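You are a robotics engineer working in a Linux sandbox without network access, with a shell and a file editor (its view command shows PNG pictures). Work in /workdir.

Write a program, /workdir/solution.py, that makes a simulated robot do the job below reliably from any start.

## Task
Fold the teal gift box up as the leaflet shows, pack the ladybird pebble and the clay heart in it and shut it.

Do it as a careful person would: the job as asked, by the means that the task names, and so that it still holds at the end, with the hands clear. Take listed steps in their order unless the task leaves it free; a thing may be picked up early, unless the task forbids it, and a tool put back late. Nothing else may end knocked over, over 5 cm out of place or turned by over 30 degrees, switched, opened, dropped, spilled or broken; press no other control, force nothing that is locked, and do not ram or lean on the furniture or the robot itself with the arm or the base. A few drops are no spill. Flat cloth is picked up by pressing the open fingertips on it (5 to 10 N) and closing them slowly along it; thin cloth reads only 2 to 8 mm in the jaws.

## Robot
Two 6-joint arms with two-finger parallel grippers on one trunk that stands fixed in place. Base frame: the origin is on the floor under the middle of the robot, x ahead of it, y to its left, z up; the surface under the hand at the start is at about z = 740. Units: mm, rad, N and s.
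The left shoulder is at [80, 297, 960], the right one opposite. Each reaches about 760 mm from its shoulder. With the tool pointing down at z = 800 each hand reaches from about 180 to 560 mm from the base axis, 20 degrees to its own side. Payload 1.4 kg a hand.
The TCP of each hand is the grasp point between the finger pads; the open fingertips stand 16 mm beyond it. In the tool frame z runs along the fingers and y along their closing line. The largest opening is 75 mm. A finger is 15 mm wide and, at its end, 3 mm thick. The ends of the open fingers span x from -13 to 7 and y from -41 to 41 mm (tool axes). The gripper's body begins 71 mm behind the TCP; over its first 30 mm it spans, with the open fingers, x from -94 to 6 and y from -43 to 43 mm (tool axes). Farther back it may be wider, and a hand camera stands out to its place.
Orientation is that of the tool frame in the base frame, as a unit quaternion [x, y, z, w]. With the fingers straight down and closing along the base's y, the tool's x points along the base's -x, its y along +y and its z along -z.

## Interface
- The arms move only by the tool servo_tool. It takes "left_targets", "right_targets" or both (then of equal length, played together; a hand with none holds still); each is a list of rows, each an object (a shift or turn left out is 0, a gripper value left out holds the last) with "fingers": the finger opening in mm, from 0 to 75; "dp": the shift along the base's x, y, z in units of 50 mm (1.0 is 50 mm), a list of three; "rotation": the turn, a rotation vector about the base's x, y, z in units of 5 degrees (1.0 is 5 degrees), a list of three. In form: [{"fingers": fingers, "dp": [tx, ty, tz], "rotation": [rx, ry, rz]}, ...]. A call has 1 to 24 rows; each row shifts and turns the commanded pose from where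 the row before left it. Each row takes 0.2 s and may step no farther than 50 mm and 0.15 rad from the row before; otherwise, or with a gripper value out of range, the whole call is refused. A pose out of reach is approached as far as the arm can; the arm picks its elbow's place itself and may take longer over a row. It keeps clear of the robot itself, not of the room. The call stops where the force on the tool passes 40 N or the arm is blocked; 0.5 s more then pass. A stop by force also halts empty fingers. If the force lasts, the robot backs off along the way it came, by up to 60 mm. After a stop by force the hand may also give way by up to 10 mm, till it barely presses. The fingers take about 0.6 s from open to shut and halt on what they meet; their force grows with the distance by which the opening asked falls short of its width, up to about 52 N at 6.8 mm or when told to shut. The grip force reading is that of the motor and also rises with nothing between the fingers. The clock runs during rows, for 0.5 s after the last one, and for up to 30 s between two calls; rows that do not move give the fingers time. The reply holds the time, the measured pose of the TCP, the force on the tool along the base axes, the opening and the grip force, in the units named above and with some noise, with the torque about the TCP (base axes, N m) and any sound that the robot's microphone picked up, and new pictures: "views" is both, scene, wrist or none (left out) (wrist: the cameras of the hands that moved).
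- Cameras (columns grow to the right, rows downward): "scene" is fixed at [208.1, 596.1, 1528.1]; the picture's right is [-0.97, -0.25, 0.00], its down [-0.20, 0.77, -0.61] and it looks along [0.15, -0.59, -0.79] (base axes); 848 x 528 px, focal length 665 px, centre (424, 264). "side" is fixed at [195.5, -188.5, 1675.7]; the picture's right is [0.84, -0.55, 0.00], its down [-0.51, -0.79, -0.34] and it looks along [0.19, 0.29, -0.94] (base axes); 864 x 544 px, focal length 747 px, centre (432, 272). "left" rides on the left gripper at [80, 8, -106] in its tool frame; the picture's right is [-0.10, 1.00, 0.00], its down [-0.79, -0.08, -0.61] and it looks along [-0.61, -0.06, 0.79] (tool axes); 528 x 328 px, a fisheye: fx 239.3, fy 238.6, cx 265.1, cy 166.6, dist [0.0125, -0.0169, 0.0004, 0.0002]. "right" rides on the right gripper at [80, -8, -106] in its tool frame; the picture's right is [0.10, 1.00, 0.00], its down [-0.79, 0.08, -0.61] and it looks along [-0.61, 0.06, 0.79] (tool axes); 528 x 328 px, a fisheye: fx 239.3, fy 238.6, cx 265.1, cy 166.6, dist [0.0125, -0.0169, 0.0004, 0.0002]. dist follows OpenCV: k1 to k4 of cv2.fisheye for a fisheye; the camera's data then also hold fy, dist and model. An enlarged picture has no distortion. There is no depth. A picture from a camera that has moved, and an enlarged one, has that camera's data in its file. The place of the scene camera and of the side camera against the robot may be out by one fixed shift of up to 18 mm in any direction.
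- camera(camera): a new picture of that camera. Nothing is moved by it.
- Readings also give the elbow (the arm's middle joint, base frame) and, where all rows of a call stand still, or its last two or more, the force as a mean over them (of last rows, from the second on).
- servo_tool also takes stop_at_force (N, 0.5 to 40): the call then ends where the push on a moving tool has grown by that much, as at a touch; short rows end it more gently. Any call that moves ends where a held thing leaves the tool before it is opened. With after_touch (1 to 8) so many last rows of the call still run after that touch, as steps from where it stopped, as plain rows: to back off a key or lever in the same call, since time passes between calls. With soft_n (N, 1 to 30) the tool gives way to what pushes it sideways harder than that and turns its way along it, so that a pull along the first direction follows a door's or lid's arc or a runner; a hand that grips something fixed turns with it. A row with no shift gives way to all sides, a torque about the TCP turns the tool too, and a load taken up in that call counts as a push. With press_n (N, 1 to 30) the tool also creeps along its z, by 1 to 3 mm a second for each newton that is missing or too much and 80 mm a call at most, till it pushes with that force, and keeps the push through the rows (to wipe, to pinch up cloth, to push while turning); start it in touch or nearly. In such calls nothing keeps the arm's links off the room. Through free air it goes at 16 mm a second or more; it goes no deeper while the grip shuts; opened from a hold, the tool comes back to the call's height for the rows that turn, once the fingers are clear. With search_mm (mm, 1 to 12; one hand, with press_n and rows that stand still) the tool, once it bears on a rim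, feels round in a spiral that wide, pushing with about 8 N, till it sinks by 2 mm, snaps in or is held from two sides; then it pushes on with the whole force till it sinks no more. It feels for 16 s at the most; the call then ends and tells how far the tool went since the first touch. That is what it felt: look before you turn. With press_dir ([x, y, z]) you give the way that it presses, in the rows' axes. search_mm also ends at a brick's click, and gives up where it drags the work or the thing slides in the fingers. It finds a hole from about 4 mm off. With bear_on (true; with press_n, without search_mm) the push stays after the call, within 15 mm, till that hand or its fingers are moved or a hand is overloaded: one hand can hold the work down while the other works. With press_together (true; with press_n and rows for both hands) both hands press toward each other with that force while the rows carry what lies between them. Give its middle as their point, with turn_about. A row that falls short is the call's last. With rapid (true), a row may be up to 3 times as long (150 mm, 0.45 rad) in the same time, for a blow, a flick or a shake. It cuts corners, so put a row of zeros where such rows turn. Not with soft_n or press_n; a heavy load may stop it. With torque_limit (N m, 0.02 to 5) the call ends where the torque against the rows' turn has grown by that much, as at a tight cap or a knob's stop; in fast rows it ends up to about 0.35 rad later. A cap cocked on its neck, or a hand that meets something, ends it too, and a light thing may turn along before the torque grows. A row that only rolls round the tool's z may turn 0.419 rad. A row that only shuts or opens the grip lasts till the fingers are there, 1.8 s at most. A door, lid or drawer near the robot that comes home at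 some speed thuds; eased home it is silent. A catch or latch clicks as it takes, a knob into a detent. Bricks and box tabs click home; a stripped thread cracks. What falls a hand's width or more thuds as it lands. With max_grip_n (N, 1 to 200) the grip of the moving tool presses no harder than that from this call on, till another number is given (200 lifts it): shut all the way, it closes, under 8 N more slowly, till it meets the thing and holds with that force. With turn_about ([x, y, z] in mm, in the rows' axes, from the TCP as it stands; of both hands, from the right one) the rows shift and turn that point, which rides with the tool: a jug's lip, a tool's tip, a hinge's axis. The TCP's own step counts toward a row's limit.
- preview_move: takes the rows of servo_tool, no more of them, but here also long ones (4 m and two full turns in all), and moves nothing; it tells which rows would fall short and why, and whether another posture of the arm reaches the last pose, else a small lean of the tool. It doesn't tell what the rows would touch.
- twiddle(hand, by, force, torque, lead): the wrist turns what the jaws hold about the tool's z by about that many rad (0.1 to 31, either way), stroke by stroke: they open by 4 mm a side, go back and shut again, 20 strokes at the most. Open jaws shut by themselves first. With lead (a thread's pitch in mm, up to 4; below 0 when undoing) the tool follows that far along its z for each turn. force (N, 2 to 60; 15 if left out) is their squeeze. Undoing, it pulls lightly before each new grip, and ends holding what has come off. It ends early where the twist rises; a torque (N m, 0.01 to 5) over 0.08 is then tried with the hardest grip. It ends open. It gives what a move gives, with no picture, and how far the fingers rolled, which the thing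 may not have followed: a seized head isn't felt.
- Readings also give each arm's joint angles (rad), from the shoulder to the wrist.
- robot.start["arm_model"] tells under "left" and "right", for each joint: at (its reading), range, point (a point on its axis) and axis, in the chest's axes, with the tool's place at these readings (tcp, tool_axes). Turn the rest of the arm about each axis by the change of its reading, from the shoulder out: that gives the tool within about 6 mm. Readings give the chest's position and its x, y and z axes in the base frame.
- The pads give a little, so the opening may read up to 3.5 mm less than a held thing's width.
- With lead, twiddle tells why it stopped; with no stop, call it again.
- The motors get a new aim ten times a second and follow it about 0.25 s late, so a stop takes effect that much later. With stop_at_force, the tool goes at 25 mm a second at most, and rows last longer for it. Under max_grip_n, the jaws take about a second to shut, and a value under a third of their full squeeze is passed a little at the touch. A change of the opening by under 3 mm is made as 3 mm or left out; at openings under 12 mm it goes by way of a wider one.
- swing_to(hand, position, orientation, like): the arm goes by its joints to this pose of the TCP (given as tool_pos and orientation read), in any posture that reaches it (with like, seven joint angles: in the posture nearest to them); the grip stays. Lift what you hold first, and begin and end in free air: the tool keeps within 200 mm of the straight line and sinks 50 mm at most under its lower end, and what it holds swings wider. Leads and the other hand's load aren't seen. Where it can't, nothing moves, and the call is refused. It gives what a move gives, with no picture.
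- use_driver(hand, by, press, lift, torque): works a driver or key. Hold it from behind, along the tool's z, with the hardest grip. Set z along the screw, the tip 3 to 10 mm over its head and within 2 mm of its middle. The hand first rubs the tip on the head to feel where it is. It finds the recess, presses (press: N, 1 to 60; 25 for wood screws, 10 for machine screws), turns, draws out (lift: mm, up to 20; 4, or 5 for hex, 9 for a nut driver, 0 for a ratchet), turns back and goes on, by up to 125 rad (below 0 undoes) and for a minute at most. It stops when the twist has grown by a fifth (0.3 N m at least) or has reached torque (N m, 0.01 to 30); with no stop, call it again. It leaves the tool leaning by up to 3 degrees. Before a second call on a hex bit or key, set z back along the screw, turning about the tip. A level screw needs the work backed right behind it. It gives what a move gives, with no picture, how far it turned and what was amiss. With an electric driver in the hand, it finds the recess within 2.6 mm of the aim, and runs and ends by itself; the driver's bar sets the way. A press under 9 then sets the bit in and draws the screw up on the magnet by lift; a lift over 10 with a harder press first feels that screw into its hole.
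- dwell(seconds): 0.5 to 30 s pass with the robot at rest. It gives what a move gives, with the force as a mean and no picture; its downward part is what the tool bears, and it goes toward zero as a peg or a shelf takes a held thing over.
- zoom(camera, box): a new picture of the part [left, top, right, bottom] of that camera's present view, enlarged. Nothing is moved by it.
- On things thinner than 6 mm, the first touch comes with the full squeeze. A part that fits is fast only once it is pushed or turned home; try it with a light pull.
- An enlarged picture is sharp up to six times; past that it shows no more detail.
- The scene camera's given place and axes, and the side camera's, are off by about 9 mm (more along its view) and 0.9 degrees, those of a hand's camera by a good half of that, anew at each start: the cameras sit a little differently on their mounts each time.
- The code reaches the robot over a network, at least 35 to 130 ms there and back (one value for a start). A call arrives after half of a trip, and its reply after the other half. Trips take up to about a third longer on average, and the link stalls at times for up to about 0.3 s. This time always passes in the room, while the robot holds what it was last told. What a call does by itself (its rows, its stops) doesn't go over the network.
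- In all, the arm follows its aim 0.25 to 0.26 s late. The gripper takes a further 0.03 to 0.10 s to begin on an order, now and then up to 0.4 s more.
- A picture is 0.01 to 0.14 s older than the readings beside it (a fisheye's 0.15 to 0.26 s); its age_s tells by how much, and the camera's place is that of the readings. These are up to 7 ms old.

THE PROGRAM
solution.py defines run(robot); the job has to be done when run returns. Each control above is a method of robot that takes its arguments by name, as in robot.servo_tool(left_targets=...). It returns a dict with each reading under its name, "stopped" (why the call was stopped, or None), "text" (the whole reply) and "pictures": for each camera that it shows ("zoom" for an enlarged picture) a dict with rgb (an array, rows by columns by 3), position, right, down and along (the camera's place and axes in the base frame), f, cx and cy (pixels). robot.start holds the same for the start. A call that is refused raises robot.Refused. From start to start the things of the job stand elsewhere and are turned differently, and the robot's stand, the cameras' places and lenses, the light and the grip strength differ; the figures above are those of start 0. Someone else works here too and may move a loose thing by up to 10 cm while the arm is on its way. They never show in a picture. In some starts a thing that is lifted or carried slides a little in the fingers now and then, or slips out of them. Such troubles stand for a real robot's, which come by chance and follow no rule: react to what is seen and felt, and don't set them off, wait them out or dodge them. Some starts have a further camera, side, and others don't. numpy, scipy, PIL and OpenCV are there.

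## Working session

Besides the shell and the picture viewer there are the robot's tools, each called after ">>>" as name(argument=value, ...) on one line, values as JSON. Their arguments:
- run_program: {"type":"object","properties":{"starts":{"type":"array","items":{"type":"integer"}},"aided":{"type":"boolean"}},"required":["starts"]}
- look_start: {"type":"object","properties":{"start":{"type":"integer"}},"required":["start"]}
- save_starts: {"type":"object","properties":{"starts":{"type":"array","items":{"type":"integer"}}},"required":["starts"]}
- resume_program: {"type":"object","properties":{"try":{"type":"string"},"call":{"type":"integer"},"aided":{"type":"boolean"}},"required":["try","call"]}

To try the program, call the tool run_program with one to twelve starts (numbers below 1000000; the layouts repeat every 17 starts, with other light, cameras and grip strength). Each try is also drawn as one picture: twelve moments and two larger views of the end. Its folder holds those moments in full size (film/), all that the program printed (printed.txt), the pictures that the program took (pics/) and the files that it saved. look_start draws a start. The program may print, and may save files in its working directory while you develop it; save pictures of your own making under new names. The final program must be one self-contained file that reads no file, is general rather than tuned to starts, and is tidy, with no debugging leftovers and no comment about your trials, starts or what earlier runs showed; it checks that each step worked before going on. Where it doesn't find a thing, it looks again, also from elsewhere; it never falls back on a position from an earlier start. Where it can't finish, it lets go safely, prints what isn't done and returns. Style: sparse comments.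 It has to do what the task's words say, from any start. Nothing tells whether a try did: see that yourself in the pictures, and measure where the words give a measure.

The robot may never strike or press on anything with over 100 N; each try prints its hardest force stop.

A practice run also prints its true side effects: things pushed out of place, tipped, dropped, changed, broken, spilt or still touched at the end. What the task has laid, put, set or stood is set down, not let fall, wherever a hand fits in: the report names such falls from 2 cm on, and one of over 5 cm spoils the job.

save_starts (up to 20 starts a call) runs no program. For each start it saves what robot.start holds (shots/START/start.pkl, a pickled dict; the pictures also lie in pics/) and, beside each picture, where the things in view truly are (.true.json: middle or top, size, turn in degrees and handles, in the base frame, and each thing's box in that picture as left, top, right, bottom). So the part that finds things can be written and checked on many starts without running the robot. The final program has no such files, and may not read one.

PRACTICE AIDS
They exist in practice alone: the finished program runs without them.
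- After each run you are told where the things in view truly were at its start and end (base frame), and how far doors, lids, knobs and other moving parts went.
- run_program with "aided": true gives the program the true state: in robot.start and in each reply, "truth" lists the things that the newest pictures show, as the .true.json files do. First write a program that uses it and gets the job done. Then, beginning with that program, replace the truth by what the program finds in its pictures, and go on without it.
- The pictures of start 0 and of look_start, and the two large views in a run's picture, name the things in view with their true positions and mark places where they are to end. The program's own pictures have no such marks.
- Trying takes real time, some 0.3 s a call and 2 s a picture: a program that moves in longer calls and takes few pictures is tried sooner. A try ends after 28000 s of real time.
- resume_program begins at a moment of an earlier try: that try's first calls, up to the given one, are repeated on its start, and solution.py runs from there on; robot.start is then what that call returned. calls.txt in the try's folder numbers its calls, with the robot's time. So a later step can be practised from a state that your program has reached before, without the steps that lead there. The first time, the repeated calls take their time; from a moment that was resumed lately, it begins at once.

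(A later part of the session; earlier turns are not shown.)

>>> run_program(starts=[34,35,36,37,38,39,40,41,42,43], aided=false)

```text
start 34: the program ran to its end; ended at 1125 s after 560 calls; force stops 0; side effects: none; picture: runs/116_start34/film.png
truly, at the start (base frame, mm): teal gift box middle [275.0, 98.0, 741.0], turned -55.0 degrees; ladybird pebble middle [363.0, 325.0, 751.0], turned -64.0 degrees; teal gift box inside top [279.0, 100.0, 743.0], turned -55.0 degrees; clay heart middle [402.0, -165.0, 748.0], turned -148.0 degrees; white one-by-four window frame middle [272.0, -443.0, 761.0], turned 93.0 degrees; teal gift box left lid wing middle [351.0, 265.0, 741.0], turned to 0.0 degrees (shut 90.0, open 0.0); orange three-by-eight building plate middle [349.0, -475.0, 745.0], turned 89.0 degrees; black one-by-two brick middle [268.0, -524.0, 752.0], turned -88.0 degrees; pink two-by-three brick middle [424.0, -435.0, 752.0], turned -88.0 degrees; teal gift box left back ear middle [282.0, 226.0, 741.0], turned to 0.0 degrees (shut 90.0, open 0.0); teal gift box lid middle [405.0, 188.0, 741.0], turned to -0.0 degrees (shut 90.0, open 0.0); teal gift box tuck flap middle [465.0, 230.0, 741.0], turned to -0.0 degrees (shut 90.0, open 0.0); pink two-by-three brick middle [424.0, -512.0, 752.0], turned 89.0 degrees; teal gift box back wall middle [341.0, 143.0, 741.0], turned to -0.0 degrees (shut 90.0, open 0.0); light blue two-by-four brick middle [488.0, -443.0, 752.0], turned -87.0 degrees; teal gift box left outer wall middle [210.0, 191.0, 741.0], turned to -0.0 degrees (shut 90.0, open 0.0)
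truly, at the end (base frame, mm): teal gift box middle [436.0, 3.0, 741.0], turned -90.0 degrees; ladybird pebble middle [438.0, 27.0, 754.0], turned -3.0 degrees; teal gift box inside top [440.0, 3.0, 743.0], turned -90.0 degrees; clay heart middle [431.0, -15.0, 751.0], turned 138.0 degrees; teal gift box left wall top middle [435.0, 83.0, 803.0], turned to 90.0 degrees (shut 90.0, open 0.0); teal gift box right wall top middle [437.0, -77.0, 802.0], turned to 92.0 degrees (shut 90.0, open 0.0); teal gift box left front ear middle [407.0, 83.0, 771.0], turned to 90.0 degrees (shut 90.0, open 0.0); teal gift box left outer wall middle [435.0, 86.0, 772.0], turned to 89.6 degrees (shut 90.0, open 0.0); teal gift box right front ear middle [409.0, -77.0, 771.0], turned to 89.4 degrees (shut 90.0, open 0.0); teal gift box left inner wall middle [436.0, 79.0, 773.0], turned to 89.3 degrees (shut 90.0, open 0.0); teal gift box right outer wall middle [437.0, -81.0, 772.0], turned to 89.6 degrees (shut 90.0, open 0.0); teal gift box left lid wing middle [437.0, 74.0, 778.0], turned to 93.5 degrees (shut 90.0, open 0.0); teal gift box right inner wall middle [437.0, -74.0, 773.0], turned to 87.3 degrees (shut 90.0, open 0.0); teal gift box left back ear middle [463.0, 83.0, 770.0], turned to 90.1 degrees (shut 90.0, open 0.0); teal gift box right lid wing middle [438.0, -67.0, 778.0], turned to 94.7 degrees (shut 90.0, open 0.0); teal gift box right back ear middle [464.0, -77.0, 770.0], turned to 89.4 degrees (shut 90.0, open 0.0)
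truly, parts that move: teal gift box left lid wing turns from 90 (shut) to 0 (open) degrees: 0 at the start, -6.2 to 161.3 on the way, 93.5 at the end; teal gift box left back ear turns from 90 (shut) to 0 (open) degrees: 0 at the start, -0.6 to 168.1 on the way, 90.1 at the end; teal gift box lid turns from 90 (shut) to 0 (open) degrees: -0 at the start, -7.6 to 91.5 on the way, 91.5 at the end; teal gift box tuck flap turns from 90 (shut) to 0 (open) degrees: -0 at the start, -0.5 to 128 on the way, 88.1 at the end; teal gift box back wall turns from 90 (shut) to 0 (open) degrees: -0 at the start, -0 to 93 on the way, 91.2 at the end; teal gift box left outer wall turns from 90 (shut) to 0 (open) degrees: -0 at the start, -1.6 to 90.5 on the way, 89.6 at the end; teal gift box left wall top turns from 90 (shut) to 0 (open) degrees: -0 at the start, -0.3 to 93.6 on the way, 90 at the end; teal gift box left inner wall turns from 90 (shut) to 0 (open) degrees: -0 at the start, -0 to 138.9 on the way, 89.3 at the end

start 35: the program ran to its end; ended at 1157 s after 566 calls; force stops 3, the hardest at 42 N; side effects: none; picture: runs/116_start35/film.png
truly, at the start (base frame, mm): teal gift box middle [481.0, 57.0, 741.0], turned -110.0 degrees; ladybird pebble middle [652.0, 219.0, 751.0], turned -163.0 degrees; teal gift box inside top [485.0, 56.0, 743.0], turned -110.0 degrees; clay heart middle [507.0, -321.0, 748.0], turned -128.0 degrees; mercury ball middle [473.0, 663.0, 773.0], turned -170.0 degrees; teal gift box right inner wall middle [419.0, -113.0, 741.0], turned to -0.0 degrees (shut 90.0, open 0.0); teal gift box right front ear middle [373.0, -12.0, 741.0], turned to -0.0 degrees (shut 90.0, open 0.0); teal gift box right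 wall top middle [430.0, -82.0, 741.0], turned to -0.0 degrees (shut 90.0, open 0.0); teal gift box right outer wall middle [442.0, -50.0, 741.0], turned to -0.0 degrees (shut 90.0, open 0.0); teal gift box front wall middle [406.0, 84.0, 741.0], turned to 0.0 degrees (shut 90.0, open 0.0); teal gift box right back ear middle [520.0, -65.0, 741.0], turned to 0.0 degrees (shut 90.0, open 0.0); painting block middle [548.0, 695.0, 750.0], turned -90.0 degrees; neptune ball middle [623.0, 663.0, 781.0], turned -170.0 degrees; teal gift box back wall middle [556.0, 30.0, 741.0], turned to -0.0 degrees (shut 90.0, open 0.0); teal gift box right lid wing middle [597.0, -85.0, 741.0], turned to 0.0 degrees (shut 90.0, open 0.0); teal gift box left front ear middle [442.0, 179.0, 741.0], turned to -0.0 degrees (shut 90.0, open 0.0)
truly, at the end (base frame, mm): teal gift box middle [416.0, 1.0, 741.0], turned -88.0 degrees; ladybird pebble middle [415.0, 27.0, 754.0], turned -159.0 degrees; teal gift box inside top [420.0, 1.0, 743.0], turned -88.0 degrees; clay heart middle [412.0, -19.0, 751.0], turned 139.0 degrees; teal gift box left wall top middle [413.0, 81.0, 802.0], turned to 92.8 degrees (shut 90.0, open 0.0); teal gift box right wall top middle [419.0, -79.0, 802.0], turned to 91.6 degrees (shut 90.0, open 0.0); teal gift box right front ear middle [391.0, -80.0, 771.0], turned to 89.5 degrees (shut 90.0, open 0.0); teal gift box left outer wall middle [413.0, 85.0, 772.0], turned to 89.6 degrees (shut 90.0, open 0.0); teal gift box left front ear middle [385.0, 80.0, 771.0], turned to 90.0 degrees (shut 90.0, open 0.0); teal gift box right outer wall middle [419.0, -82.0, 772.0], turned to 89.6 degrees (shut 90.0, open 0.0); teal gift box left inner wall middle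 [413.0, 77.0, 773.0], turned to 86.6 degrees (shut 90.0, open 0.0); teal gift box right inner wall middle [419.0, -75.0, 773.0], turned to 87.7 degrees (shut 90.0, open 0.0); teal gift box left lid wing middle [415.0, 71.0, 778.0], turned to 94.4 degrees (shut 90.0, open 0.0); teal gift box right lid wing middle [420.0, -69.0, 778.0], turned to 94.5 degrees (shut 90.0, open 0.0); teal gift box left back ear middle [440.0, 82.0, 770.0], turned to 89.6 degrees (shut 90.0, open 0.0); teal gift box lid middle [416.0, 1.0, 800.0], turned to 91.5 degrees (shut 90.0, open 0.0)
truly, parts that move: teal gift box right inner wall turns from 90 (shut) to 0 (open) degrees: -0 at the start, -0 to 135.3 on the way, 87.7 at the end; teal gift box right front ear turns from 90 (shut) to 0 (open) degrees: -0 at the start, -0 to 167.5 on the way, 89.5 at the end; teal gift box right wall top turns from 90 (shut) to 0 (open) degrees: -0 at the start, -4.7 to 93.2 on the way, 91.6 at the end; teal gift box right outer wall turns from 90 (shut) to 0 (open) degrees: -0 at the start, -0.1 to 90.5 on the way, 89.6 at the end; teal gift box front wall turns from 90 (shut) to 0 (open) degrees: 0 at the start, 0 to 125.1 on the way, 89.2 at the end; teal gift box right back ear turns from 90 (shut) to 0 (open) degrees: 0 at the start, -0.3 to 166.7 on the way, 89.4 at the end; teal gift box back wall turns from 90 (shut) to 0 (open) degrees: -0 at the start, -0 to 93 on the way, 91.2 at the end; teal gift box right lid wing turns from 90 (shut) to 0 (open) degrees: 0 at the start, -0.4 to 163.2 on the way, 94.5 at the end

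start 36: the program ran to its end; ended at 982 s after 471 calls; force stops 2, the hardest at 41 N; side effects: gift box left side is still touched; gift box left inner is still touched; picture: runs/116_start36/film.png
truly, at the start (base frame, mm): teal gift box middle [276.0, 8.0, 741.0], turned -94.0 degrees; ladybird pebble middle [392.0, 143.0, 751.0], turned 69.0 degrees; teal gift box inside top [280.0, 8.0, 743.0], turned -94.0 degrees; clay heart middle [447.0, -345.0, 748.0], turned -122.0 degrees; teal gift box right wall top middle [266.0, -139.0, 741.0], turned to -0.0 degrees (shut 90.0, open 0.0); teal gift box right outer wall middle [268.0, -106.0, 741.0], turned to -0.0 degrees (shut 90.0, open 0.0); teal gift box right inner wall middle [263.0, -172.0, 741.0], turned to -0.0 degrees (shut 90.0, open 0.0); teal gift box right back ear middle [347.0, -99.0, 741.0], turned to 0.0 degrees (shut 90.0, open 0.0); teal gift box left outer wall middle [284.0, 122.0, 741.0], turned to -0.0 degrees (shut 90.0, open 0.0); teal gift box left front ear middle [205.0, 115.0, 741.0], turned to -0.0 degrees (shut 90.0, open 0.0); teal gift box left wall top middle [287.0, 156.0, 741.0], turned to -0.0 degrees (shut 90.0, open 0.0); teal gift box right front ear middle [191.0, -87.0, 741.0], turned to -0.0 degrees (shut 90.0, open 0.0); teal gift box right lid wing middle [426.0, -97.0, 741.0], turned to 0.0 degrees (shut 90.0, open 0.0); teal gift box front wall middle [197.0, 14.0, 741.0], turned to 0.0 degrees (shut 90.0, open 0.0); teal gift box left inner wall middle [289.0, 188.0, 741.0], turned to -0.0 degrees (shut 90.0, open 0.0); teal gift box left back ear middle [361.0, 104.0, 741.0], turned to 0.0 degrees (shut 90.0, open 0.0)
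truly, at the end (base frame, mm): teal gift box middle [353.0, 168.0, 924.0], turned -90.0 degrees; ladybird pebble middle [523.0, 246.0, 751.0], turned 147.0 degrees; teal gift box inside top [357.0, 167.0, 923.0], turned -90.0 degrees; clay heart middle [505.0, -299.0, 748.0], turned 166.0 degrees; teal gift box left back ear middle [395.0, 242.0, 894.0], turned to 89.9 degrees (shut 90.0, open 0.0); teal gift box left outer wall middle [375.0, 253.0, 912.0], turned to 90.4 degrees (shut 90.0, open 0.0); teal gift box left inner wall middle [377.0, 248.0, 917.0], turned to 119.1 degrees (shut 90.0, open 0.0); teal gift box left wall top middle [397.0, 259.0, 934.0], turned to 60.5 degrees (shut 90.0, open 0.0); teal gift box left front ear middle [353.0, 258.0, 930.0], turned to 89.9 degrees (shut 90.0, open 0.0); teal gift box back wall middle [410.0, 163.0, 913.0], turned to 88.1 degrees (shut 90.0, open 0.0); teal gift box left lid wing middle [467.0, 270.0, 925.0], turned to -1.4 degrees (shut 90.0, open 0.0); teal gift box front wall middle [338.0, 191.0, 976.0], turned to 88.3 degrees (shut 90.0, open 0.0); teal gift box lid middle [466.0, 184.0, 963.0], turned to -1.2 degrees (shut 90.0, open 0.0); teal gift box right inner wall middle [374.0, 107.0, 976.0], turned to 89.2 degrees (shut 90.0, open 0.0); teal gift box right back ear middle [394.0, 95.0, 958.0], turned to 89.4 degrees (shut 90.0, open 0.0); teal gift box right wall top middle [394.0, 112.0, 997.0], turned to 90.1 degrees (shut 90.0, open 0.0)
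truly, parts that move: teal gift box right wall top turns from 90 (shut) to 0 (open) degrees: -0 at the start, -0 to 92.9 on the way, 90.1 at the end; teal gift box right outer wall turns from 90 (shut) to 0 (open) degrees: -0 at the start, -0.1 to 90.5 on the way, 89.5 at the end; teal gift box right inner wall turns from 90 (shut) to 0 (open) degrees: -0 at the start, -0 to 139.1 on the way, 89.2 at the end; teal gift box right back ear turns from 90 (shut) to 0 (open) degrees: 0 at the start, -0.8 to 162.3 on the way, 89.4 at the end; teal gift box left outer wall turns from 90 (shut) to 0 (open) degrees: -0 at the start, -1.2 to 90.5 on the way, 90.4 at the end; teal gift box left front ear turns from 90 (shut) to 0 (open) degrees: -0 at the start, -0 to 171.3 on the way, 89.9 at the end; teal gift box left wall top turns from 90 (shut) to 0 (open) degrees: -0 at the start, -0.3 to 73.6 on the way, 60.5 at the end; teal gift box right front ear turns from 90 (shut) to 0 (open) degrees: -0 at the start, -0 to 171.8 on the way, 89.4 at the end
Stopped because the box isn't to be made out. Not done: locking the side walls, packing the pebble and the heart, folding the lid's flaps, shutting the lid.

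start 37: the program ran to its end; ended at 1244 s after 643 calls; force stops 1, the hardest at 40 N; side effects: none; picture: runs/116_start37/film.png
truly, at the start (base frame, mm): teal gift box middle [336.0, 133.0, 741.0], turned -106.0 degrees; ladybird pebble middle [291.0, 343.0, 751.0], turned -168.0 degrees; teal gift box inside top [340.0, 131.0, 743.0], turned -106.0 degrees; clay heart middle [401.0, -106.0, 748.0], turned -32.0 degrees; teal gift box right wall top middle [295.0, -9.0, 741.0], turned to -0.0 degrees (shut 90.0, open 0.0); teal gift box right outer wall middle [304.0, 23.0, 741.0], turned to -0.0 degrees (shut 90.0, open 0.0); teal gift box right inner wall middle [286.0, -41.0, 741.0], turned to -0.0 degrees (shut 90.0, open 0.0); teal gift box right front ear middle [233.0, 57.0, 741.0], turned to -0.0 degrees (shut 90.0, open 0.0); teal gift box right back ear middle [383.0, 14.0, 741.0], turned to 0.0 degrees (shut 90.0, open 0.0); teal gift box left front ear middle [289.0, 252.0, 741.0], turned to -0.0 degrees (shut 90.0, open 0.0); teal gift box front wall middle [260.0, 155.0, 741.0], turned to 0.0 degrees (shut 90.0, open 0.0); teal gift box left outer wall middle [367.0, 242.0, 741.0], turned to -0.0 degrees (shut 90.0, open 0.0); teal gift box left wall top middle [377.0, 275.0, 741.0], turned to -0.0 degrees (shut 90.0, open 0.0); teal gift box back wall middle [412.0, 110.0, 741.0], turned to -0.0 degrees (shut 90.0, open 0.0); teal gift box left inner wall middle [386.0, 306.0, 741.0], turned to -0.0 degrees (shut 90.0, open 0.0); teal gift box right lid wing middle [461.0, -2.0, 741.0], turned to 0.0 degrees (shut 90.0, open 0.0)
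truly, at the end (base frame, mm): teal gift box middle [430.0, 17.0, 741.0], turned -92.0 degrees; ladybird pebble middle [432.0, 42.0, 754.0], turned 180.0 degrees; teal gift box left wall top middle [433.0, 97.0, 803.0], turned to 90.3 degrees (shut 90.0, open 0.0); teal gift box left front ear middle [405.0, 98.0, 771.0], turned to 90.0 degrees (shut 90.0, open 0.0); teal gift box left outer wall middle [433.0, 100.0, 772.0], turned to 89.6 degrees (shut 90.0, open 0.0); teal gift box right wall top middle [426.0, -64.0, 802.0], turned to 91.7 degrees (shut 90.0, open 0.0); teal gift box left inner wall middle [433.0, 93.0, 773.0], turned to 89.0 degrees (shut 90.0, open 0.0); teal gift box left lid wing middle [435.0, 87.0, 778.0], turned to 93.0 degrees (shut 90.0, open 0.0); white one-by-four window frame middle [322.0, -393.0, 761.0], turned 93.0 degrees; teal gift box left back ear middle [460.0, 95.0, 770.0], turned to 90.1 degrees (shut 90.0, open 0.0); teal gift box right outer wall middle [426.0, -67.0, 772.0], turned to 89.6 degrees (shut 90.0, open 0.0); teal gift box right front ear middle [398.0, -62.0, 771.0], turned to 89.5 degrees (shut 90.0, open 0.0); pink two-by-three brick middle [474.0, -385.0, 752.0], turned -88.0 degrees; teal gift box right inner wall middle [427.0, -60.0, 773.0], turned to 87.6 degrees (shut 90.0, open 0.0); teal gift box right lid wing middle [428.0, -53.0, 778.0], turned to 95.7 degrees (shut 90.0, open 0.0); orange three-by-eight building plate middle [399.0, -425.0, 745.0], turned 89.0 degrees
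truly, parts that move: teal gift box right wall top turns from 90 (shut) to 0 (open) degrees: -0 at the start, -0 to 93.9 on the way, 91.7 at the end; teal gift box right outer wall turns from 90 (shut) to 0 (open) degrees: -0 at the start, -0.1 to 90.5 on the way, 89.6 at the end; teal gift box right inner wall turns from 90 (shut) to 0 (open) degrees: -0 at the start, -0 to 138.3 on the way, 87.6 at the end; teal gift box right front ear turns from 90 (shut) to 0 (open) degrees: -0 at the start, -0 to 171.9 on the way, 89.5 at the end; teal gift box right back ear turns from 90 (shut) to 0 (open) degrees: 0 at the start, -0.6 to 164.5 on the way, 89.4 at the end; teal gift box left front ear turns from 90 (shut) to 0 (open) degrees: -0 at the start, -0 to 170.6 on the way, 90 at the end; teal gift box front wall turns from 90 (shut) to 0 (open) degrees: 0 at the start, 0 to 127.7 on the way, 89.2 at the end; teal gift box left outer wall turns from 90 (shut) to 0 (open) degrees: -0 at the start, -1.4 to 90.5 on the way, 89.6 at the end

start 38: the program ran to its end; ended at 1145 s after 552 calls; force stops 0; side effects: none; picture: runs/116_start38/film.png
truly, at the start (base frame, mm): teal gift box middle [445.0, -62.0, 741.0], turned 13.0 degrees; ladybird pebble middle [404.0, 245.0, 751.0], turned 39.0 degrees; teal gift box inside top [445.0, -58.0, 743.0], turned 13.0 degrees; clay heart middle [579.0, -266.0, 748.0], turned -120.0 degrees; white one-by-four window frame middle [372.0, -493.0, 761.0], turned 93.0 degrees; mercury ball middle [423.0, 663.0, 773.0], turned -170.0 degrees; black one-by-two brick middle [368.0, -574.0, 752.0], turned -88.0 degrees; orange three-by-eight building plate middle [449.0, -525.0, 745.0], turned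 89.0 degrees; teal gift box tuck flap middle [394.0, 164.0, 741.0], turned to -0.0 degrees (shut 90.0, open 0.0); painting block middle [498.0, 695.0, 750.0], turned -90.0 degrees; pink two-by-three brick middle [524.0, -485.0, 752.0], turned -88.0 degrees; neptune ball middle [573.0, 663.0, 781.0], turned -170.0 degrees; pink two-by-three brick middle [523.0, -563.0, 752.0], turned 89.0 degrees; light blue two-by-four brick middle [587.0, -494.0, 752.0], turned -87.0 degrees; teal gift box left front ear middle [364.0, -161.0, 741.0], turned to -0.0 degrees (shut 90.0, open 0.0); teal gift box left lid wing middle [319.0, 70.0, 741.0], turned to 0.0 degrees (shut 90.0, open 0.0)
truly, at the end (base frame, mm): teal gift box middle [410.0, 10.0, 741.0], turned -89.0 degrees; ladybird pebble middle [410.0, 36.0, 754.0], turned 8.0 degrees; teal gift box inside top [414.0, 10.0, 743.0], turned -89.0 degrees; clay heart middle [415.0, -19.0, 751.0], turned -41.0 degrees; teal gift box left wall top middle [408.0, 90.0, 802.0], turned to 90.7 degrees (shut 90.0, open 0.0); teal gift box right wall top middle [412.0, -70.0, 802.0], turned to 90.9 degrees (shut 90.0, open 0.0); teal gift box left outer wall middle [408.0, 93.0, 772.0], turned to 89.6 degrees (shut 90.0, open 0.0); teal gift box left front ear middle [380.0, 89.0, 771.0], turned to 90.0 degrees (shut 90.0, open 0.0); teal gift box right outer wall middle [412.0, -74.0, 772.0], turned to 89.5 degrees (shut 90.0, open 0.0); teal gift box right front ear middle [384.0, -71.0, 771.0], turned to 89.5 degrees (shut 90.0, open 0.0); teal gift box left inner wall middle [408.0, 86.0, 773.0], turned to 88.6 degrees (shut 90.0, open 0.0); teal gift box left lid wing middle [410.0, 81.0, 778.0], turned to 93.5 degrees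 (shut 90.0, open 0.0); teal gift box right inner wall middle [412.0, -66.0, 773.0], turned to 88.5 degrees (shut 90.0, open 0.0); teal gift box left back ear middle [435.0, 91.0, 770.0], turned to 90.1 degrees (shut 90.0, open 0.0); teal gift box right lid wing middle [414.0, -60.0, 778.0], turned to 95.1 degrees (shut 90.0, open 0.0); teal gift box right back ear middle [439.0, -69.0, 770.0], turned to 89.4 degrees (shut 90.0, open 0.0)
truly, parts that move: teal gift box tuck flap turns from 90 (shut) to 0 (open) degrees: -0 at the start, -0 to 129.9 on the way, 88.1 at the end; teal gift box left front ear turns from 90 (shut) to 0 (open) degrees: -0 at the start, -0 to 171.5 on the way, 90 at the end; teal gift box left lid wing turns from 90 (shut) to 0 (open) degrees: 0 at the start, -0.2 to 161.1 on the way, 93.5 at the end; teal gift box lid turns from 90 (shut) to 0 (open) degrees: -0 at the start, -8.7 to 91.5 on the way, 91.5 at the end; teal gift box right lid wing turns from 90 (shut) to 0 (open) degrees: 0 at the start, -0.1 to 164.3 on the way, 95.1 at the end; teal gift box left back ear turns from 90 (shut) to 0 (open) degrees: 0 at the start, -0.9 to 165.6 on the way, 90.1 at the end; teal gift box back wall turns from 90 (shut) to 0 (open) degrees: -0 at the start, -0 to 93 on the way, 91.2 at the end; teal gift box right back ear turns from 90 (shut) to 0 (open) degrees: 0 at the start, -0.9 to 161 on the way, 89.4 at the end

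start 39: the program ran to its end; ended at 1000 s after 501 calls; force stops 1, the hardest at 40 N; side effects: none; picture: runs/116_start39/film.png
truly, at the start (base frame, mm): teal gift box middle [431.0, 48.0, 741.0], turned -114.0 degrees; ladybird pebble middle [420.0, 364.0, 751.0], turned -28.0 degrees; teal gift box inside top [434.0, 46.0, 743.0], turned -114.0 degrees; clay heart middle [578.0, -200.0, 748.0], turned -131.0 degrees; black one-by-two brick middle [418.0, -474.0, 752.0], turned -88.0 degrees; white one-by-four window frame middle [422.0, -393.0, 761.0], turned 93.0 degrees; orange three-by-eight building plate middle [499.0, -425.0, 745.0], turned 89.0 degrees; pink two-by-three brick middle [573.0, -463.0, 752.0], turned 89.0 degrees; pink two-by-three brick middle [574.0, -385.0, 752.0], turned -88.0 degrees; white two-by-three brick middle [639.0, -480.0, 752.0], turned 93.0 degrees; light blue two-by-four brick middle [637.0, -394.0, 752.0], turned -87.0 degrees; white two-by-three brick middle [638.0, -562.0, 752.0], turned 88.0 degrees; teal gift box right inner wall middle [358.0, -118.0, 741.0], turned to -0.0 degrees (shut 90.0, open 0.0); mercury ball middle [473.0, 763.0, 773.0], turned -170.0 degrees; teal gift box right wall top middle [371.0, -88.0, 741.0], turned to -0.0 degrees (shut 90.0, open 0.0); teal gift box left front ear middle [400.0, 172.0, 741.0], turned to -0.0 degrees (shut 90.0, open 0.0)
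truly, at the end (base frame, mm): teal gift box middle [428.0, -8.0, 741.0], turned -88.0 degrees; ladybird pebble middle [427.0, 17.0, 754.0], turned 4.0 degrees; teal gift box inside top [432.0, -8.0, 743.0], turned -88.0 degrees; clay heart middle [424.0, -29.0, 751.0], turned 139.0 degrees; teal gift box right wall top middle [431.0, -88.0, 802.0], turned to 91.6 degrees (shut 90.0, open 0.0); teal gift box right front ear middle [402.0, -89.0, 771.0], turned to 89.5 degrees (shut 90.0, open 0.0); teal gift box left wall top middle [425.0, 72.0, 802.0], turned to 92.7 degrees (shut 90.0, open 0.0); teal gift box right outer wall middle [431.0, -91.0, 772.0], turned to 89.6 degrees (shut 90.0, open 0.0); white one-by-four window frame middle [422.0, -393.0, 761.0], turned 93.0 degrees; teal gift box right inner wall middle [430.0, -84.0, 773.0], turned to 87.7 degrees (shut 90.0, open 0.0); teal gift box right lid wing middle [432.0, -78.0, 778.0], turned to 94.5 degrees (shut 90.0, open 0.0); teal gift box right back ear middle [458.0, -87.0, 770.0], turned to 89.4 degrees (shut 90.0, open 0.0); teal gift box left outer wall middle [425.0, 76.0, 772.0], turned to 89.6 degrees (shut 90.0, open 0.0); teal gift box left front ear middle [397.0, 71.0, 771.0], turned to 90.0 degrees (shut 90.0, open 0.0); teal gift box left inner wall middle [425.0, 69.0, 773.0], turned to 86.6 degrees (shut 90.0, open 0.0); teal gift box left lid wing middle [427.0, 63.0, 778.0], turned to 94.4 degrees (shut 90.0, open 0.0)
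truly, parts that move: teal gift box right inner wall turns from 90 (shut) to 0 (open) degrees: -0 at the start, -0 to 137.8 on the way, 87.7 at the end; teal gift box right wall top turns from 90 (shut) to 0 (open) degrees: -0 at the start, -0 to 94.5 on the way, 91.6 at the end; teal gift box left front ear turns from 90 (shut) to 0 (open) degrees: -0 at the start, -0 to 171.8 on the way, 90 at the end; teal gift box left inner wall turns from 90 (shut) to 0 (open) degrees: -0 at the start, -0 to 138 on the way, 86.6 at the end; teal gift box left wall top turns from 90 (shut) to 0 (open) degrees: -0 at the start, -0.4 to 94 on the way, 92.7 at the end; teal gift box front wall turns from 90 (shut) to 0 (open) degrees: 0 at the start, 0 to 122.7 on the way, 89.2 at the end; teal gift box left outer wall turns from 90 (shut) to 0 (open) degrees: -0 at the start, -1.7 to 90.5 on the way, 89.6 at the end; teal gift box right outer wall turns from 90 (shut) to 0 (open) degrees: -0 at the start, -0.1 to 90.5 on the way, 89.6 at the end

start 40: the program ran to its end; ended at 1102 s after 544 calls; force stops 0; side effects: none; picture: runs/116_start40/film.png
truly, at the start (base frame, mm): teal gift box middle [442.0, -62.0, 741.0], turned -59.0 degrees; ladybird pebble middle [575.0, 180.0, 751.0], turned 153.0 degrees; teal gift box inside top [446.0, -60.0, 743.0], turned -59.0 degrees; clay heart middle [496.0, -356.0, 748.0], turned 162.0 degrees; white one-by-four window frame middle [372.0, -543.0, 761.0], turned 93.0 degrees; black one-by-two brick middle [368.0, -624.0, 752.0], turned -88.0 degrees; orange three-by-eight building plate middle [449.0, -575.0, 745.0], turned 89.0 degrees; mercury ball middle [423.0, 613.0, 773.0], turned -170.0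 degrees; pink two-by-three brick middle [524.0, -535.0, 752.0], turned -88.0 degrees; pink two-by-three brick middle [523.0, -613.0, 752.0], turned 89.0 degrees; light blue two-by-four brick middle [587.0, -544.0, 752.0], turned -87.0 degrees; white two-by-three brick middle [589.0, -630.0, 752.0], turned 93.0 degrees; painting block middle [498.0, 645.0, 750.0], turned -90.0 degrees; neptune ball middle [573.0, 613.0, 781.0], turned -170.0 degrees; white two-by-three brick middle [588.0, -712.0, 752.0], turned 88.0 degrees; teal gift box left inner wall middle [350.0, 94.0, 741.0], turned to -0.0 degrees (shut 90.0, open 0.0)
truly, at the end (base frame, mm): teal gift box middle [431.0, 2.0, 741.0], turned -87.0 degrees; ladybird pebble middle [432.0, 27.0, 754.0], turned -177.0 degrees; teal gift box inside top [435.0, 2.0, 743.0], turned -87.0 degrees; clay heart middle [430.0, -19.0, 751.0], turned 142.0 degrees; teal gift box left wall top middle [428.0, 82.0, 802.0], turned to 92.7 degrees (shut 90.0, open 0.0); teal gift box right wall top middle [435.0, -78.0, 802.0], turned to 91.3 degrees (shut 90.0, open 0.0); teal gift box left outer wall middle [428.0, 85.0, 772.0], turned to 89.6 degrees (shut 90.0, open 0.0); teal gift box left front ear middle [400.0, 80.0, 771.0], turned to 90.0 degrees (shut 90.0, open 0.0); teal gift box right front ear middle [407.0, -80.0, 771.0], turned to 89.5 degrees (shut 90.0, open 0.0); teal gift box right outer wall middle [435.0, -82.0, 772.0], turned to 89.5 degrees (shut 90.0, open 0.0); teal gift box left inner wall middle [428.0, 78.0, 773.0], turned to 86.6 degrees (shut 90.0, open 0.0); teal gift box left lid wing middle [430.0, 72.0, 778.0], turned to 93.9 degrees (shut 90.0, open 0.0); teal gift box right inner wall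 middle [435.0, -75.0, 773.0], turned to 88.1 degrees (shut 90.0, open 0.0); teal gift box left back ear middle [455.0, 83.0, 770.0], turned to 90.0 degrees (shut 90.0, open 0.0); teal gift box right lid wing middle [436.0, -68.0, 778.0], turned to 94.9 degrees (shut 90.0, open 0.0); teal gift box right back ear middle [462.0, -77.0, 770.0], turned to 89.4 degrees (shut 90.0, open 0.0)
truly, parts that move: teal gift box left inner wall turns from 90 (shut) to 0 (open) degrees: -0 at the start, -0 to 138.9 on the way, 86.6 at the end; teal gift box left wall top turns from 90 (shut) to 0 (open) degrees: -0 at the start, -0.3 to 94.1 on the way, 92.7 at the end; teal gift box left outer wall turns from 90 (shut) to 0 (open) degrees: -0 at the start, -1.9 to 90.5 on the way, 89.6 at the end; teal gift box left back ear turns from 90 (shut) to 0 (open) degrees: 0 at the start, -0.4 to 169.5 on the way, 90 at the end; teal gift box left lid wing turns from 90 (shut) to 0 (open) degrees: 0 at the start, -5.6 to 163.5 on the way, 93.9 at the end; teal gift box right front ear turns from 90 (shut) to 0 (open) degrees: -0 at the start, -0 to 171.5 on the way, 89.5 at the end; teal gift box front wall turns from 90 (shut) to 0 (open) degrees: 0 at the start, 0 to 123.7 on the way, 89.2 at the end; teal gift box right outer wall turns from 90 (shut) to 0 (open) degrees: -0 at the start, -0.1 to 90.5 on the way, 89.5 at the end

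start 41: the program ran to its end; ended at 1362 s after 721 calls; force stops 0; side effects: none; picture: runs/116_start41/film.png
truly, at the start (base frame, mm): teal gift box middle [364.0, -8.0, 741.0], turned -98.0 degrees; ladybird pebble middle [286.0, 249.0, 751.0], turned -126.0 degrees; teal gift box inside top [368.0, -8.0, 743.0], turned -98.0 degrees; clay heart middle [291.0, -398.0, 748.0], turned -104.0 degrees; teal gift box left front ear middle [300.0, 103.0, 741.0], turned to -0.0 degrees (shut 90.0, open 0.0); teal gift box front wall middle [286.0, 3.0, 741.0], turned to 0.0 degrees (shut 90.0, open 0.0); teal gift box left outer wall middle [379.0, 105.0, 741.0], turned to -0.0 degrees (shut 90.0, open 0.0); teal gift box right wall top middle [345.0, -154.0, 741.0], turned to -0.0 degrees (shut 90.0, open 0.0); teal gift box right outer wall middle [349.0, -121.0, 741.0], turned to -0.0 degrees (shut 90.0, open 0.0); teal gift box right front ear middle [273.0, -98.0, 741.0], turned to -0.0 degrees (shut 90.0, open 0.0); teal gift box right inner wall middle [340.0, -187.0, 741.0], turned to -0.0 degrees (shut 90.0, open 0.0); teal gift box left wall top middle [384.0, 139.0, 741.0], turned to -0.0 degrees (shut 90.0, open 0.0); teal gift box left inner wall middle [388.0, 172.0, 741.0], turned to -0.0 degrees (shut 90.0, open 0.0); teal gift box right back ear middle [428.0, -118.0, 741.0], turned to 0.0 degrees (shut 90.0, open 0.0); teal gift box left back ear middle [455.0, 83.0, 741.0], turned to 0.0 degrees (shut 90.0, open 0.0); teal gift box back wall middle [443.0, -18.0, 741.0], turned to -0.0 degrees (shut 90.0, open 0.0)
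truly, at the end (base frame, mm): teal gift box middle [428.0, 2.0, 741.0], turned -89.0 degrees; ladybird pebble middle [427.0, 27.0, 754.0], turned 8.0 degrees; teal gift box inside top [432.0, 2.0, 743.0], turned -89.0 degrees; clay heart middle [428.0, -28.0, 751.0], turned -42.0 degrees; teal gift box left wall top middle [427.0, 82.0, 802.0], turned to 92.9 degrees (shut 90.0, open 0.0); teal gift box right wall top middle [429.0, -78.0, 802.0], turned to 91.8 degrees (shut 90.0, open 0.0); teal gift box left front ear middle [399.0, 82.0, 771.0], turned to 90.0 degrees (shut 90.0, open 0.0); teal gift box left outer wall middle [427.0, 86.0, 772.0], turned to 89.6 degrees (shut 90.0, open 0.0); teal gift box right front ear middle [401.0, -78.0, 771.0], turned to 89.4 degrees (shut 90.0, open 0.0); teal gift box left inner wall middle [427.0, 79.0, 772.0], turned to 86.4 degrees (shut 90.0, open 0.0); teal gift box right outer wall middle [429.0, -81.0, 772.0], turned to 89.6 degrees (shut 90.0, open 0.0); teal gift box left lid wing middle [429.0, 73.0, 778.0], turned to 94.4 degrees (shut 90.0, open 0.0); teal gift box right inner wall middle [429.0, -74.0, 773.0], turned to 87.5 degrees (shut 90.0, open 0.0); teal gift box left back ear middle [454.0, 82.0, 770.0], turned to 90.0 degrees (shut 90.0, open 0.0); teal gift box right lid wing middle [431.0, -68.0, 778.0], turned to 95.1 degrees (shut 90.0, open 0.0); teal gift box right back ear middle [456.0, -78.0, 770.0], turned to 89.4 degrees (shut 90.0, open 0.0)
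truly, parts that move: teal gift box left front ear turns from 90 (shut) to 0 (open) degrees: -0 at the start, -0 to 171.9 on the way, 90 at the end; teal gift box front wall turns from 90 (shut) to 0 (open) degrees: 0 at the start, 0 to 120.7 on the way, 89.2 at the end; teal gift box left outer wall turns from 90 (shut) to 0 (open) degrees: -0 at the start, -1.8 to 90.5 on the way, 89.6 at the end; teal gift box right wall top turns from 90 (shut) to 0 (open) degrees: -0 at the start, -0.5 to 94.1 on the way, 91.8 at the end; teal gift box right outer wall turns from 90 (shut) to 0 (open) degrees: -0 at the start, -0.1 to 90.5 on the way, 89.6 at the end; teal gift box right front ear turns from 90 (shut) to 0 (open) degrees: -0 at the start, -0 to 170.5 on the way, 89.4 at the end; teal gift box right inner wall turns from 90 (shut) to 0 (open) degrees: -0 at the start, -0 to 139.3 on the way, 87.5 at the end; teal gift box left wall top turns from 90 (shut) to 0 (open) degrees: -0 at the start, -0.4 to 93.9 on the way, 92.9 at the end

start 42: the program ran to its end; ended at 1305 s after 619 calls; force stops 1, the hardest at 40 N; side effects: none; picture: runs/116_start42/film.png
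truly, at the start (base frame, mm): teal gift box middle [309.0, -129.0, 741.0], turned -100.0 degrees; ladybird pebble middle [437.0, 144.0, 751.0], turned -143.0 degrees; teal gift box inside top [313.0, -130.0, 743.0], turned -100.0 degrees; clay heart middle [444.0, -338.0, 748.0], turned 18.0 degrees; mercury ball middle [323.0, 563.0, 773.0], turned -170.0 degrees; teal gift box right wall top middle [283.0, -274.0, 741.0], turned to -0.0 degrees (shut 90.0, open 0.0); teal gift box right inner wall middle [277.0, -307.0, 741.0], turned to -0.0 degrees (shut 90.0, open 0.0); teal gift box right outer wall middle [289.0, -241.0, 741.0], turned to -0.0 degrees (shut 90.0, open 0.0); teal gift box right front ear middle [214.0, -214.0, 741.0], turned to -0.0 degrees (shut 90.0, open 0.0); teal gift box right back ear middle [368.0, -243.0, 741.0], turned to 0.0 degrees (shut 90.0, open 0.0); neptune ball middle [473.0, 563.0, 781.0], turned -170.0 degrees; painting block middle [398.0, 595.0, 750.0], turned -90.0 degrees; teal gift box right lid wing middle [447.0, -250.0, 741.0], turned to 0.0 degrees (shut 90.0, open 0.0); teal gift box front wall middle [232.0, -115.0, 741.0], turned to 0.0 degrees (shut 90.0, open 0.0); teal gift box back wall middle [388.0, -143.0, 741.0], turned to -0.0 degrees (shut 90.0, open 0.0); teal gift box lid middle [464.0, -157.0, 741.0], turned to -0.0 degrees (shut 90.0, open 0.0)
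truly, at the end (base frame, mm): teal gift box middle [440.0, -29.0, 741.0], turned -88.0 degrees; ladybird pebble middle [439.0, -5.0, 754.0], turned 176.0 degrees; teal gift box inside top [444.0, -29.0, 743.0], turned -88.0 degrees; clay heart middle [445.0, -60.0, 751.0], turned -41.0 degrees; teal gift box right wall top middle [442.0, -110.0, 802.0], turned to 90.6 degrees (shut 90.0, open 0.0); teal gift box right front ear middle [414.0, -110.0, 771.0], turned to 89.5 degrees (shut 90.0, open 0.0); teal gift box right outer wall middle [442.0, -113.0, 772.0], turned to 89.5 degrees (shut 90.0, open 0.0); teal gift box right lid wing middle [444.0, -102.0, 778.0], turned to 89.1 degrees (shut 90.0, open 0.0); teal gift box right inner wall middle [442.0, -106.0, 773.0], turned to 88.7 degrees (shut 90.0, open 0.0); teal gift box left wall top middle [438.0, 51.0, 802.0], turned to 90.7 degrees (shut 90.0, open 0.0); teal gift box left outer wall middle [438.0, 54.0, 772.0], turned to 89.6 degrees (shut 90.0, open 0.0); teal gift box left front ear middle [410.0, 50.0, 771.0], turned to 89.7 degrees (shut 90.0, open 0.0); teal gift box lid middle [440.0, -29.0, 800.0], turned to 91.5 degrees (shut 90.0, open 0.0); teal gift box left inner wall middle [438.0, 47.0, 773.0], turned to 88.6 degrees (shut 90.0, open 0.0); teal gift box left lid wing middle [440.0, 41.0, 778.0], turned to 94.5 degrees (shut 90.0, open 0.0); teal gift box left back ear middle [465.0, 51.0, 770.0], turned to 89.6 degrees (shut 90.0, open 0.0)
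truly, parts that move: teal gift box right wall top turns from 90 (shut) to 0 (open) degrees: -0 at the start, -0.3 to 93.6 on the way, 90.6 at the end; teal gift box right inner wall turns from 90 (shut) to 0 (open) degrees: -0 at the start, -0 to 139.3 on the way, 88.7 at the end; teal gift box right outer wall turns from 90 (shut) to 0 (open) degrees: -0 at the start, -0.1 to 90.5 on the way, 89.5 at the end; teal gift box right front ear turns from 90 (shut) to 0 (open) degrees: -0 at the start, -0 to 172 on the way, 89.5 at the end; teal gift box right back ear turns from 90 (shut) to 0 (open) degrees: 0 at the start, -0.7 to 166.6 on the way, 89.4 at the end; teal gift box right lid wing turns from 90 (shut) to 0 (open) degrees: 0 at the start, -1.4 to 165.6 on the way, 89.1 at the end; teal gift box front wall turns from 90 (shut) to 0 (open) degrees: 0 at the start, 0 to 122.2 on the way, 89.2 at the end; teal gift box back wall turns from 90 (shut) to 0 (open) degrees: -0 at the start, -0 to 93 on the way, 91.2 at the end

start 43: the program ran to its end; ended at 1068 s after 537 calls; force stops 0; side effects: none; picture: runs/116_start43/film.png
truly, at the start (base frame, mm): teal gift box middle [432.0, 18.0, 741.0], turned 142.0 degrees; ladybird pebble middle [470.0, 266.0, 751.0], turned 176.0 degrees; teal gift box inside top [429.0, 15.0, 743.0], turned 142.0 degrees; clay heart middle [474.0, -302.0, 748.0], turned -17.0 degrees; teal gift box right front ear middle [400.0, 142.0, 741.0], turned to -0.0 degrees (shut 90.0, open 0.0); teal gift box right wall top middle [316.0, 110.0, 741.0], turned to -0.0 degrees (shut 90.0, open 0.0); teal gift box right inner wall middle [290.0, 130.0, 741.0], turned to -0.0 degrees (shut 90.0,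 open 0.0); teal gift box right outer wall middle [342.0, 89.0, 741.0], turned to -0.0 degrees (shut 90.0, open 0.0); teal gift box front wall middle [481.0, 81.0, 741.0], turned to 0.0 degrees (shut 90.0, open 0.0); teal gift box right back ear middle [304.0, 20.0, 741.0], turned to 0.0 degrees (shut 90.0, open 0.0); teal gift box right lid wing middle [261.0, -47.0, 741.0], turned to -0.0 degrees (shut 90.0, open 0.0); teal gift box tuck flap middle [289.0, -164.0, 741.0], turned to -0.0 degrees (shut 90.0, open 0.0); teal gift box lid middle [334.0, -105.0, 741.0], turned to -0.0 degrees (shut 90.0, open 0.0); teal gift box back wall middle [383.0, -44.0, 741.0], turned to -0.0 degrees (shut 90.0, open 0.0); teal gift box left lid wing middle [409.0, -163.0, 741.0], turned to 0.0 degrees (shut 90.0, open 0.0); teal gift box left front ear middle [560.0, 17.0, 741.0], turned to -0.0 degrees (shut 90.0, open 0.0)
truly, at the end (base frame, mm): teal gift box middle [416.0, 7.0, 741.0], turned -92.0 degrees; ladybird pebble middle [420.0, 31.0, 754.0], turned 179.0 degrees; teal gift box inside top [420.0, 7.0, 743.0], turned -92.0 degrees; clay heart middle [415.0, -24.0, 751.0], turned -46.0 degrees; teal gift box left wall top middle [419.0, 87.0, 802.0], turned to 92.8 degrees (shut 90.0, open 0.0); teal gift box right wall top middle [414.0, -73.0, 802.0], turned to 91.6 degrees (shut 90.0, open 0.0); teal gift box left front ear middle [391.0, 87.0, 771.0], turned to 90.0 degrees (shut 90.0, open 0.0); teal gift box left outer wall middle [419.0, 90.0, 772.0], turned to 89.6 degrees (shut 90.0, open 0.0); teal gift box right outer wall middle [414.0, -77.0, 772.0], turned to 89.5 degrees (shut 90.0, open 0.0); teal gift box left inner wall middle [419.0, 83.0,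 773.0], turned to 86.5 degrees (shut 90.0, open 0.0); teal gift box left lid wing middle [420.0, 77.0, 778.0], turned to 93.4 degrees (shut 90.0, open 0.0); teal gift box right inner wall middle [414.0, -70.0, 773.0], turned to 87.8 degrees (shut 90.0, open 0.0); teal gift box right lid wing middle [416.0, -63.0, 778.0], turned to 95.1 degrees (shut 90.0, open 0.0); teal gift box left back ear middle [446.0, 86.0, 770.0], turned to 90.0 degrees (shut 90.0, open 0.0); teal gift box right back ear middle [441.0, -74.0, 770.0], turned to 89.4 degrees (shut 90.0, open 0.0); white one-by-four window frame middle [422.0, -443.0, 761.0], turned 93.0 degrees
truly, parts that move: teal gift box right front ear turns from 90 (shut) to 0 (open) degrees: -0 at the start, -0 to 168.4 on the way, 89.4 at the end; teal gift box right wall top turns from 90 (shut) to 0 (open) degrees: -0 at the start, -0.1 to 94.2 on the way, 91.6 at the end; teal gift box right inner wall turns from 90 (shut) to 0 (open) degrees: -0 at the start, -0 to 140.5 on the way, 87.8 at the end; teal gift box right outer wall turns from 90 (shut) to 0 (open) degrees: -0 at the start, -0.1 to 90.5 on the way, 89.5 at the end; teal gift box front wall turns from 90 (shut) to 0 (open) degrees: 0 at the start, 0 to 124.3 on the way, 89.2 at the end; teal gift box right back ear turns from 90 (shut) to 0 (open) degrees: 0 at the start, -0.7 to 160.5 on the way, 89.4 at the end; teal gift box right lid wing turns from 90 (shut) to 0 (open) degrees: -0 at the start, -0 to 164 on the way, 95.1 at the end; teal gift box tuck flap turns from 90 (shut) to 0 (open) degrees: -0 at the start, -0.1 to 129.4 on the way, 88.1 at the end
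```

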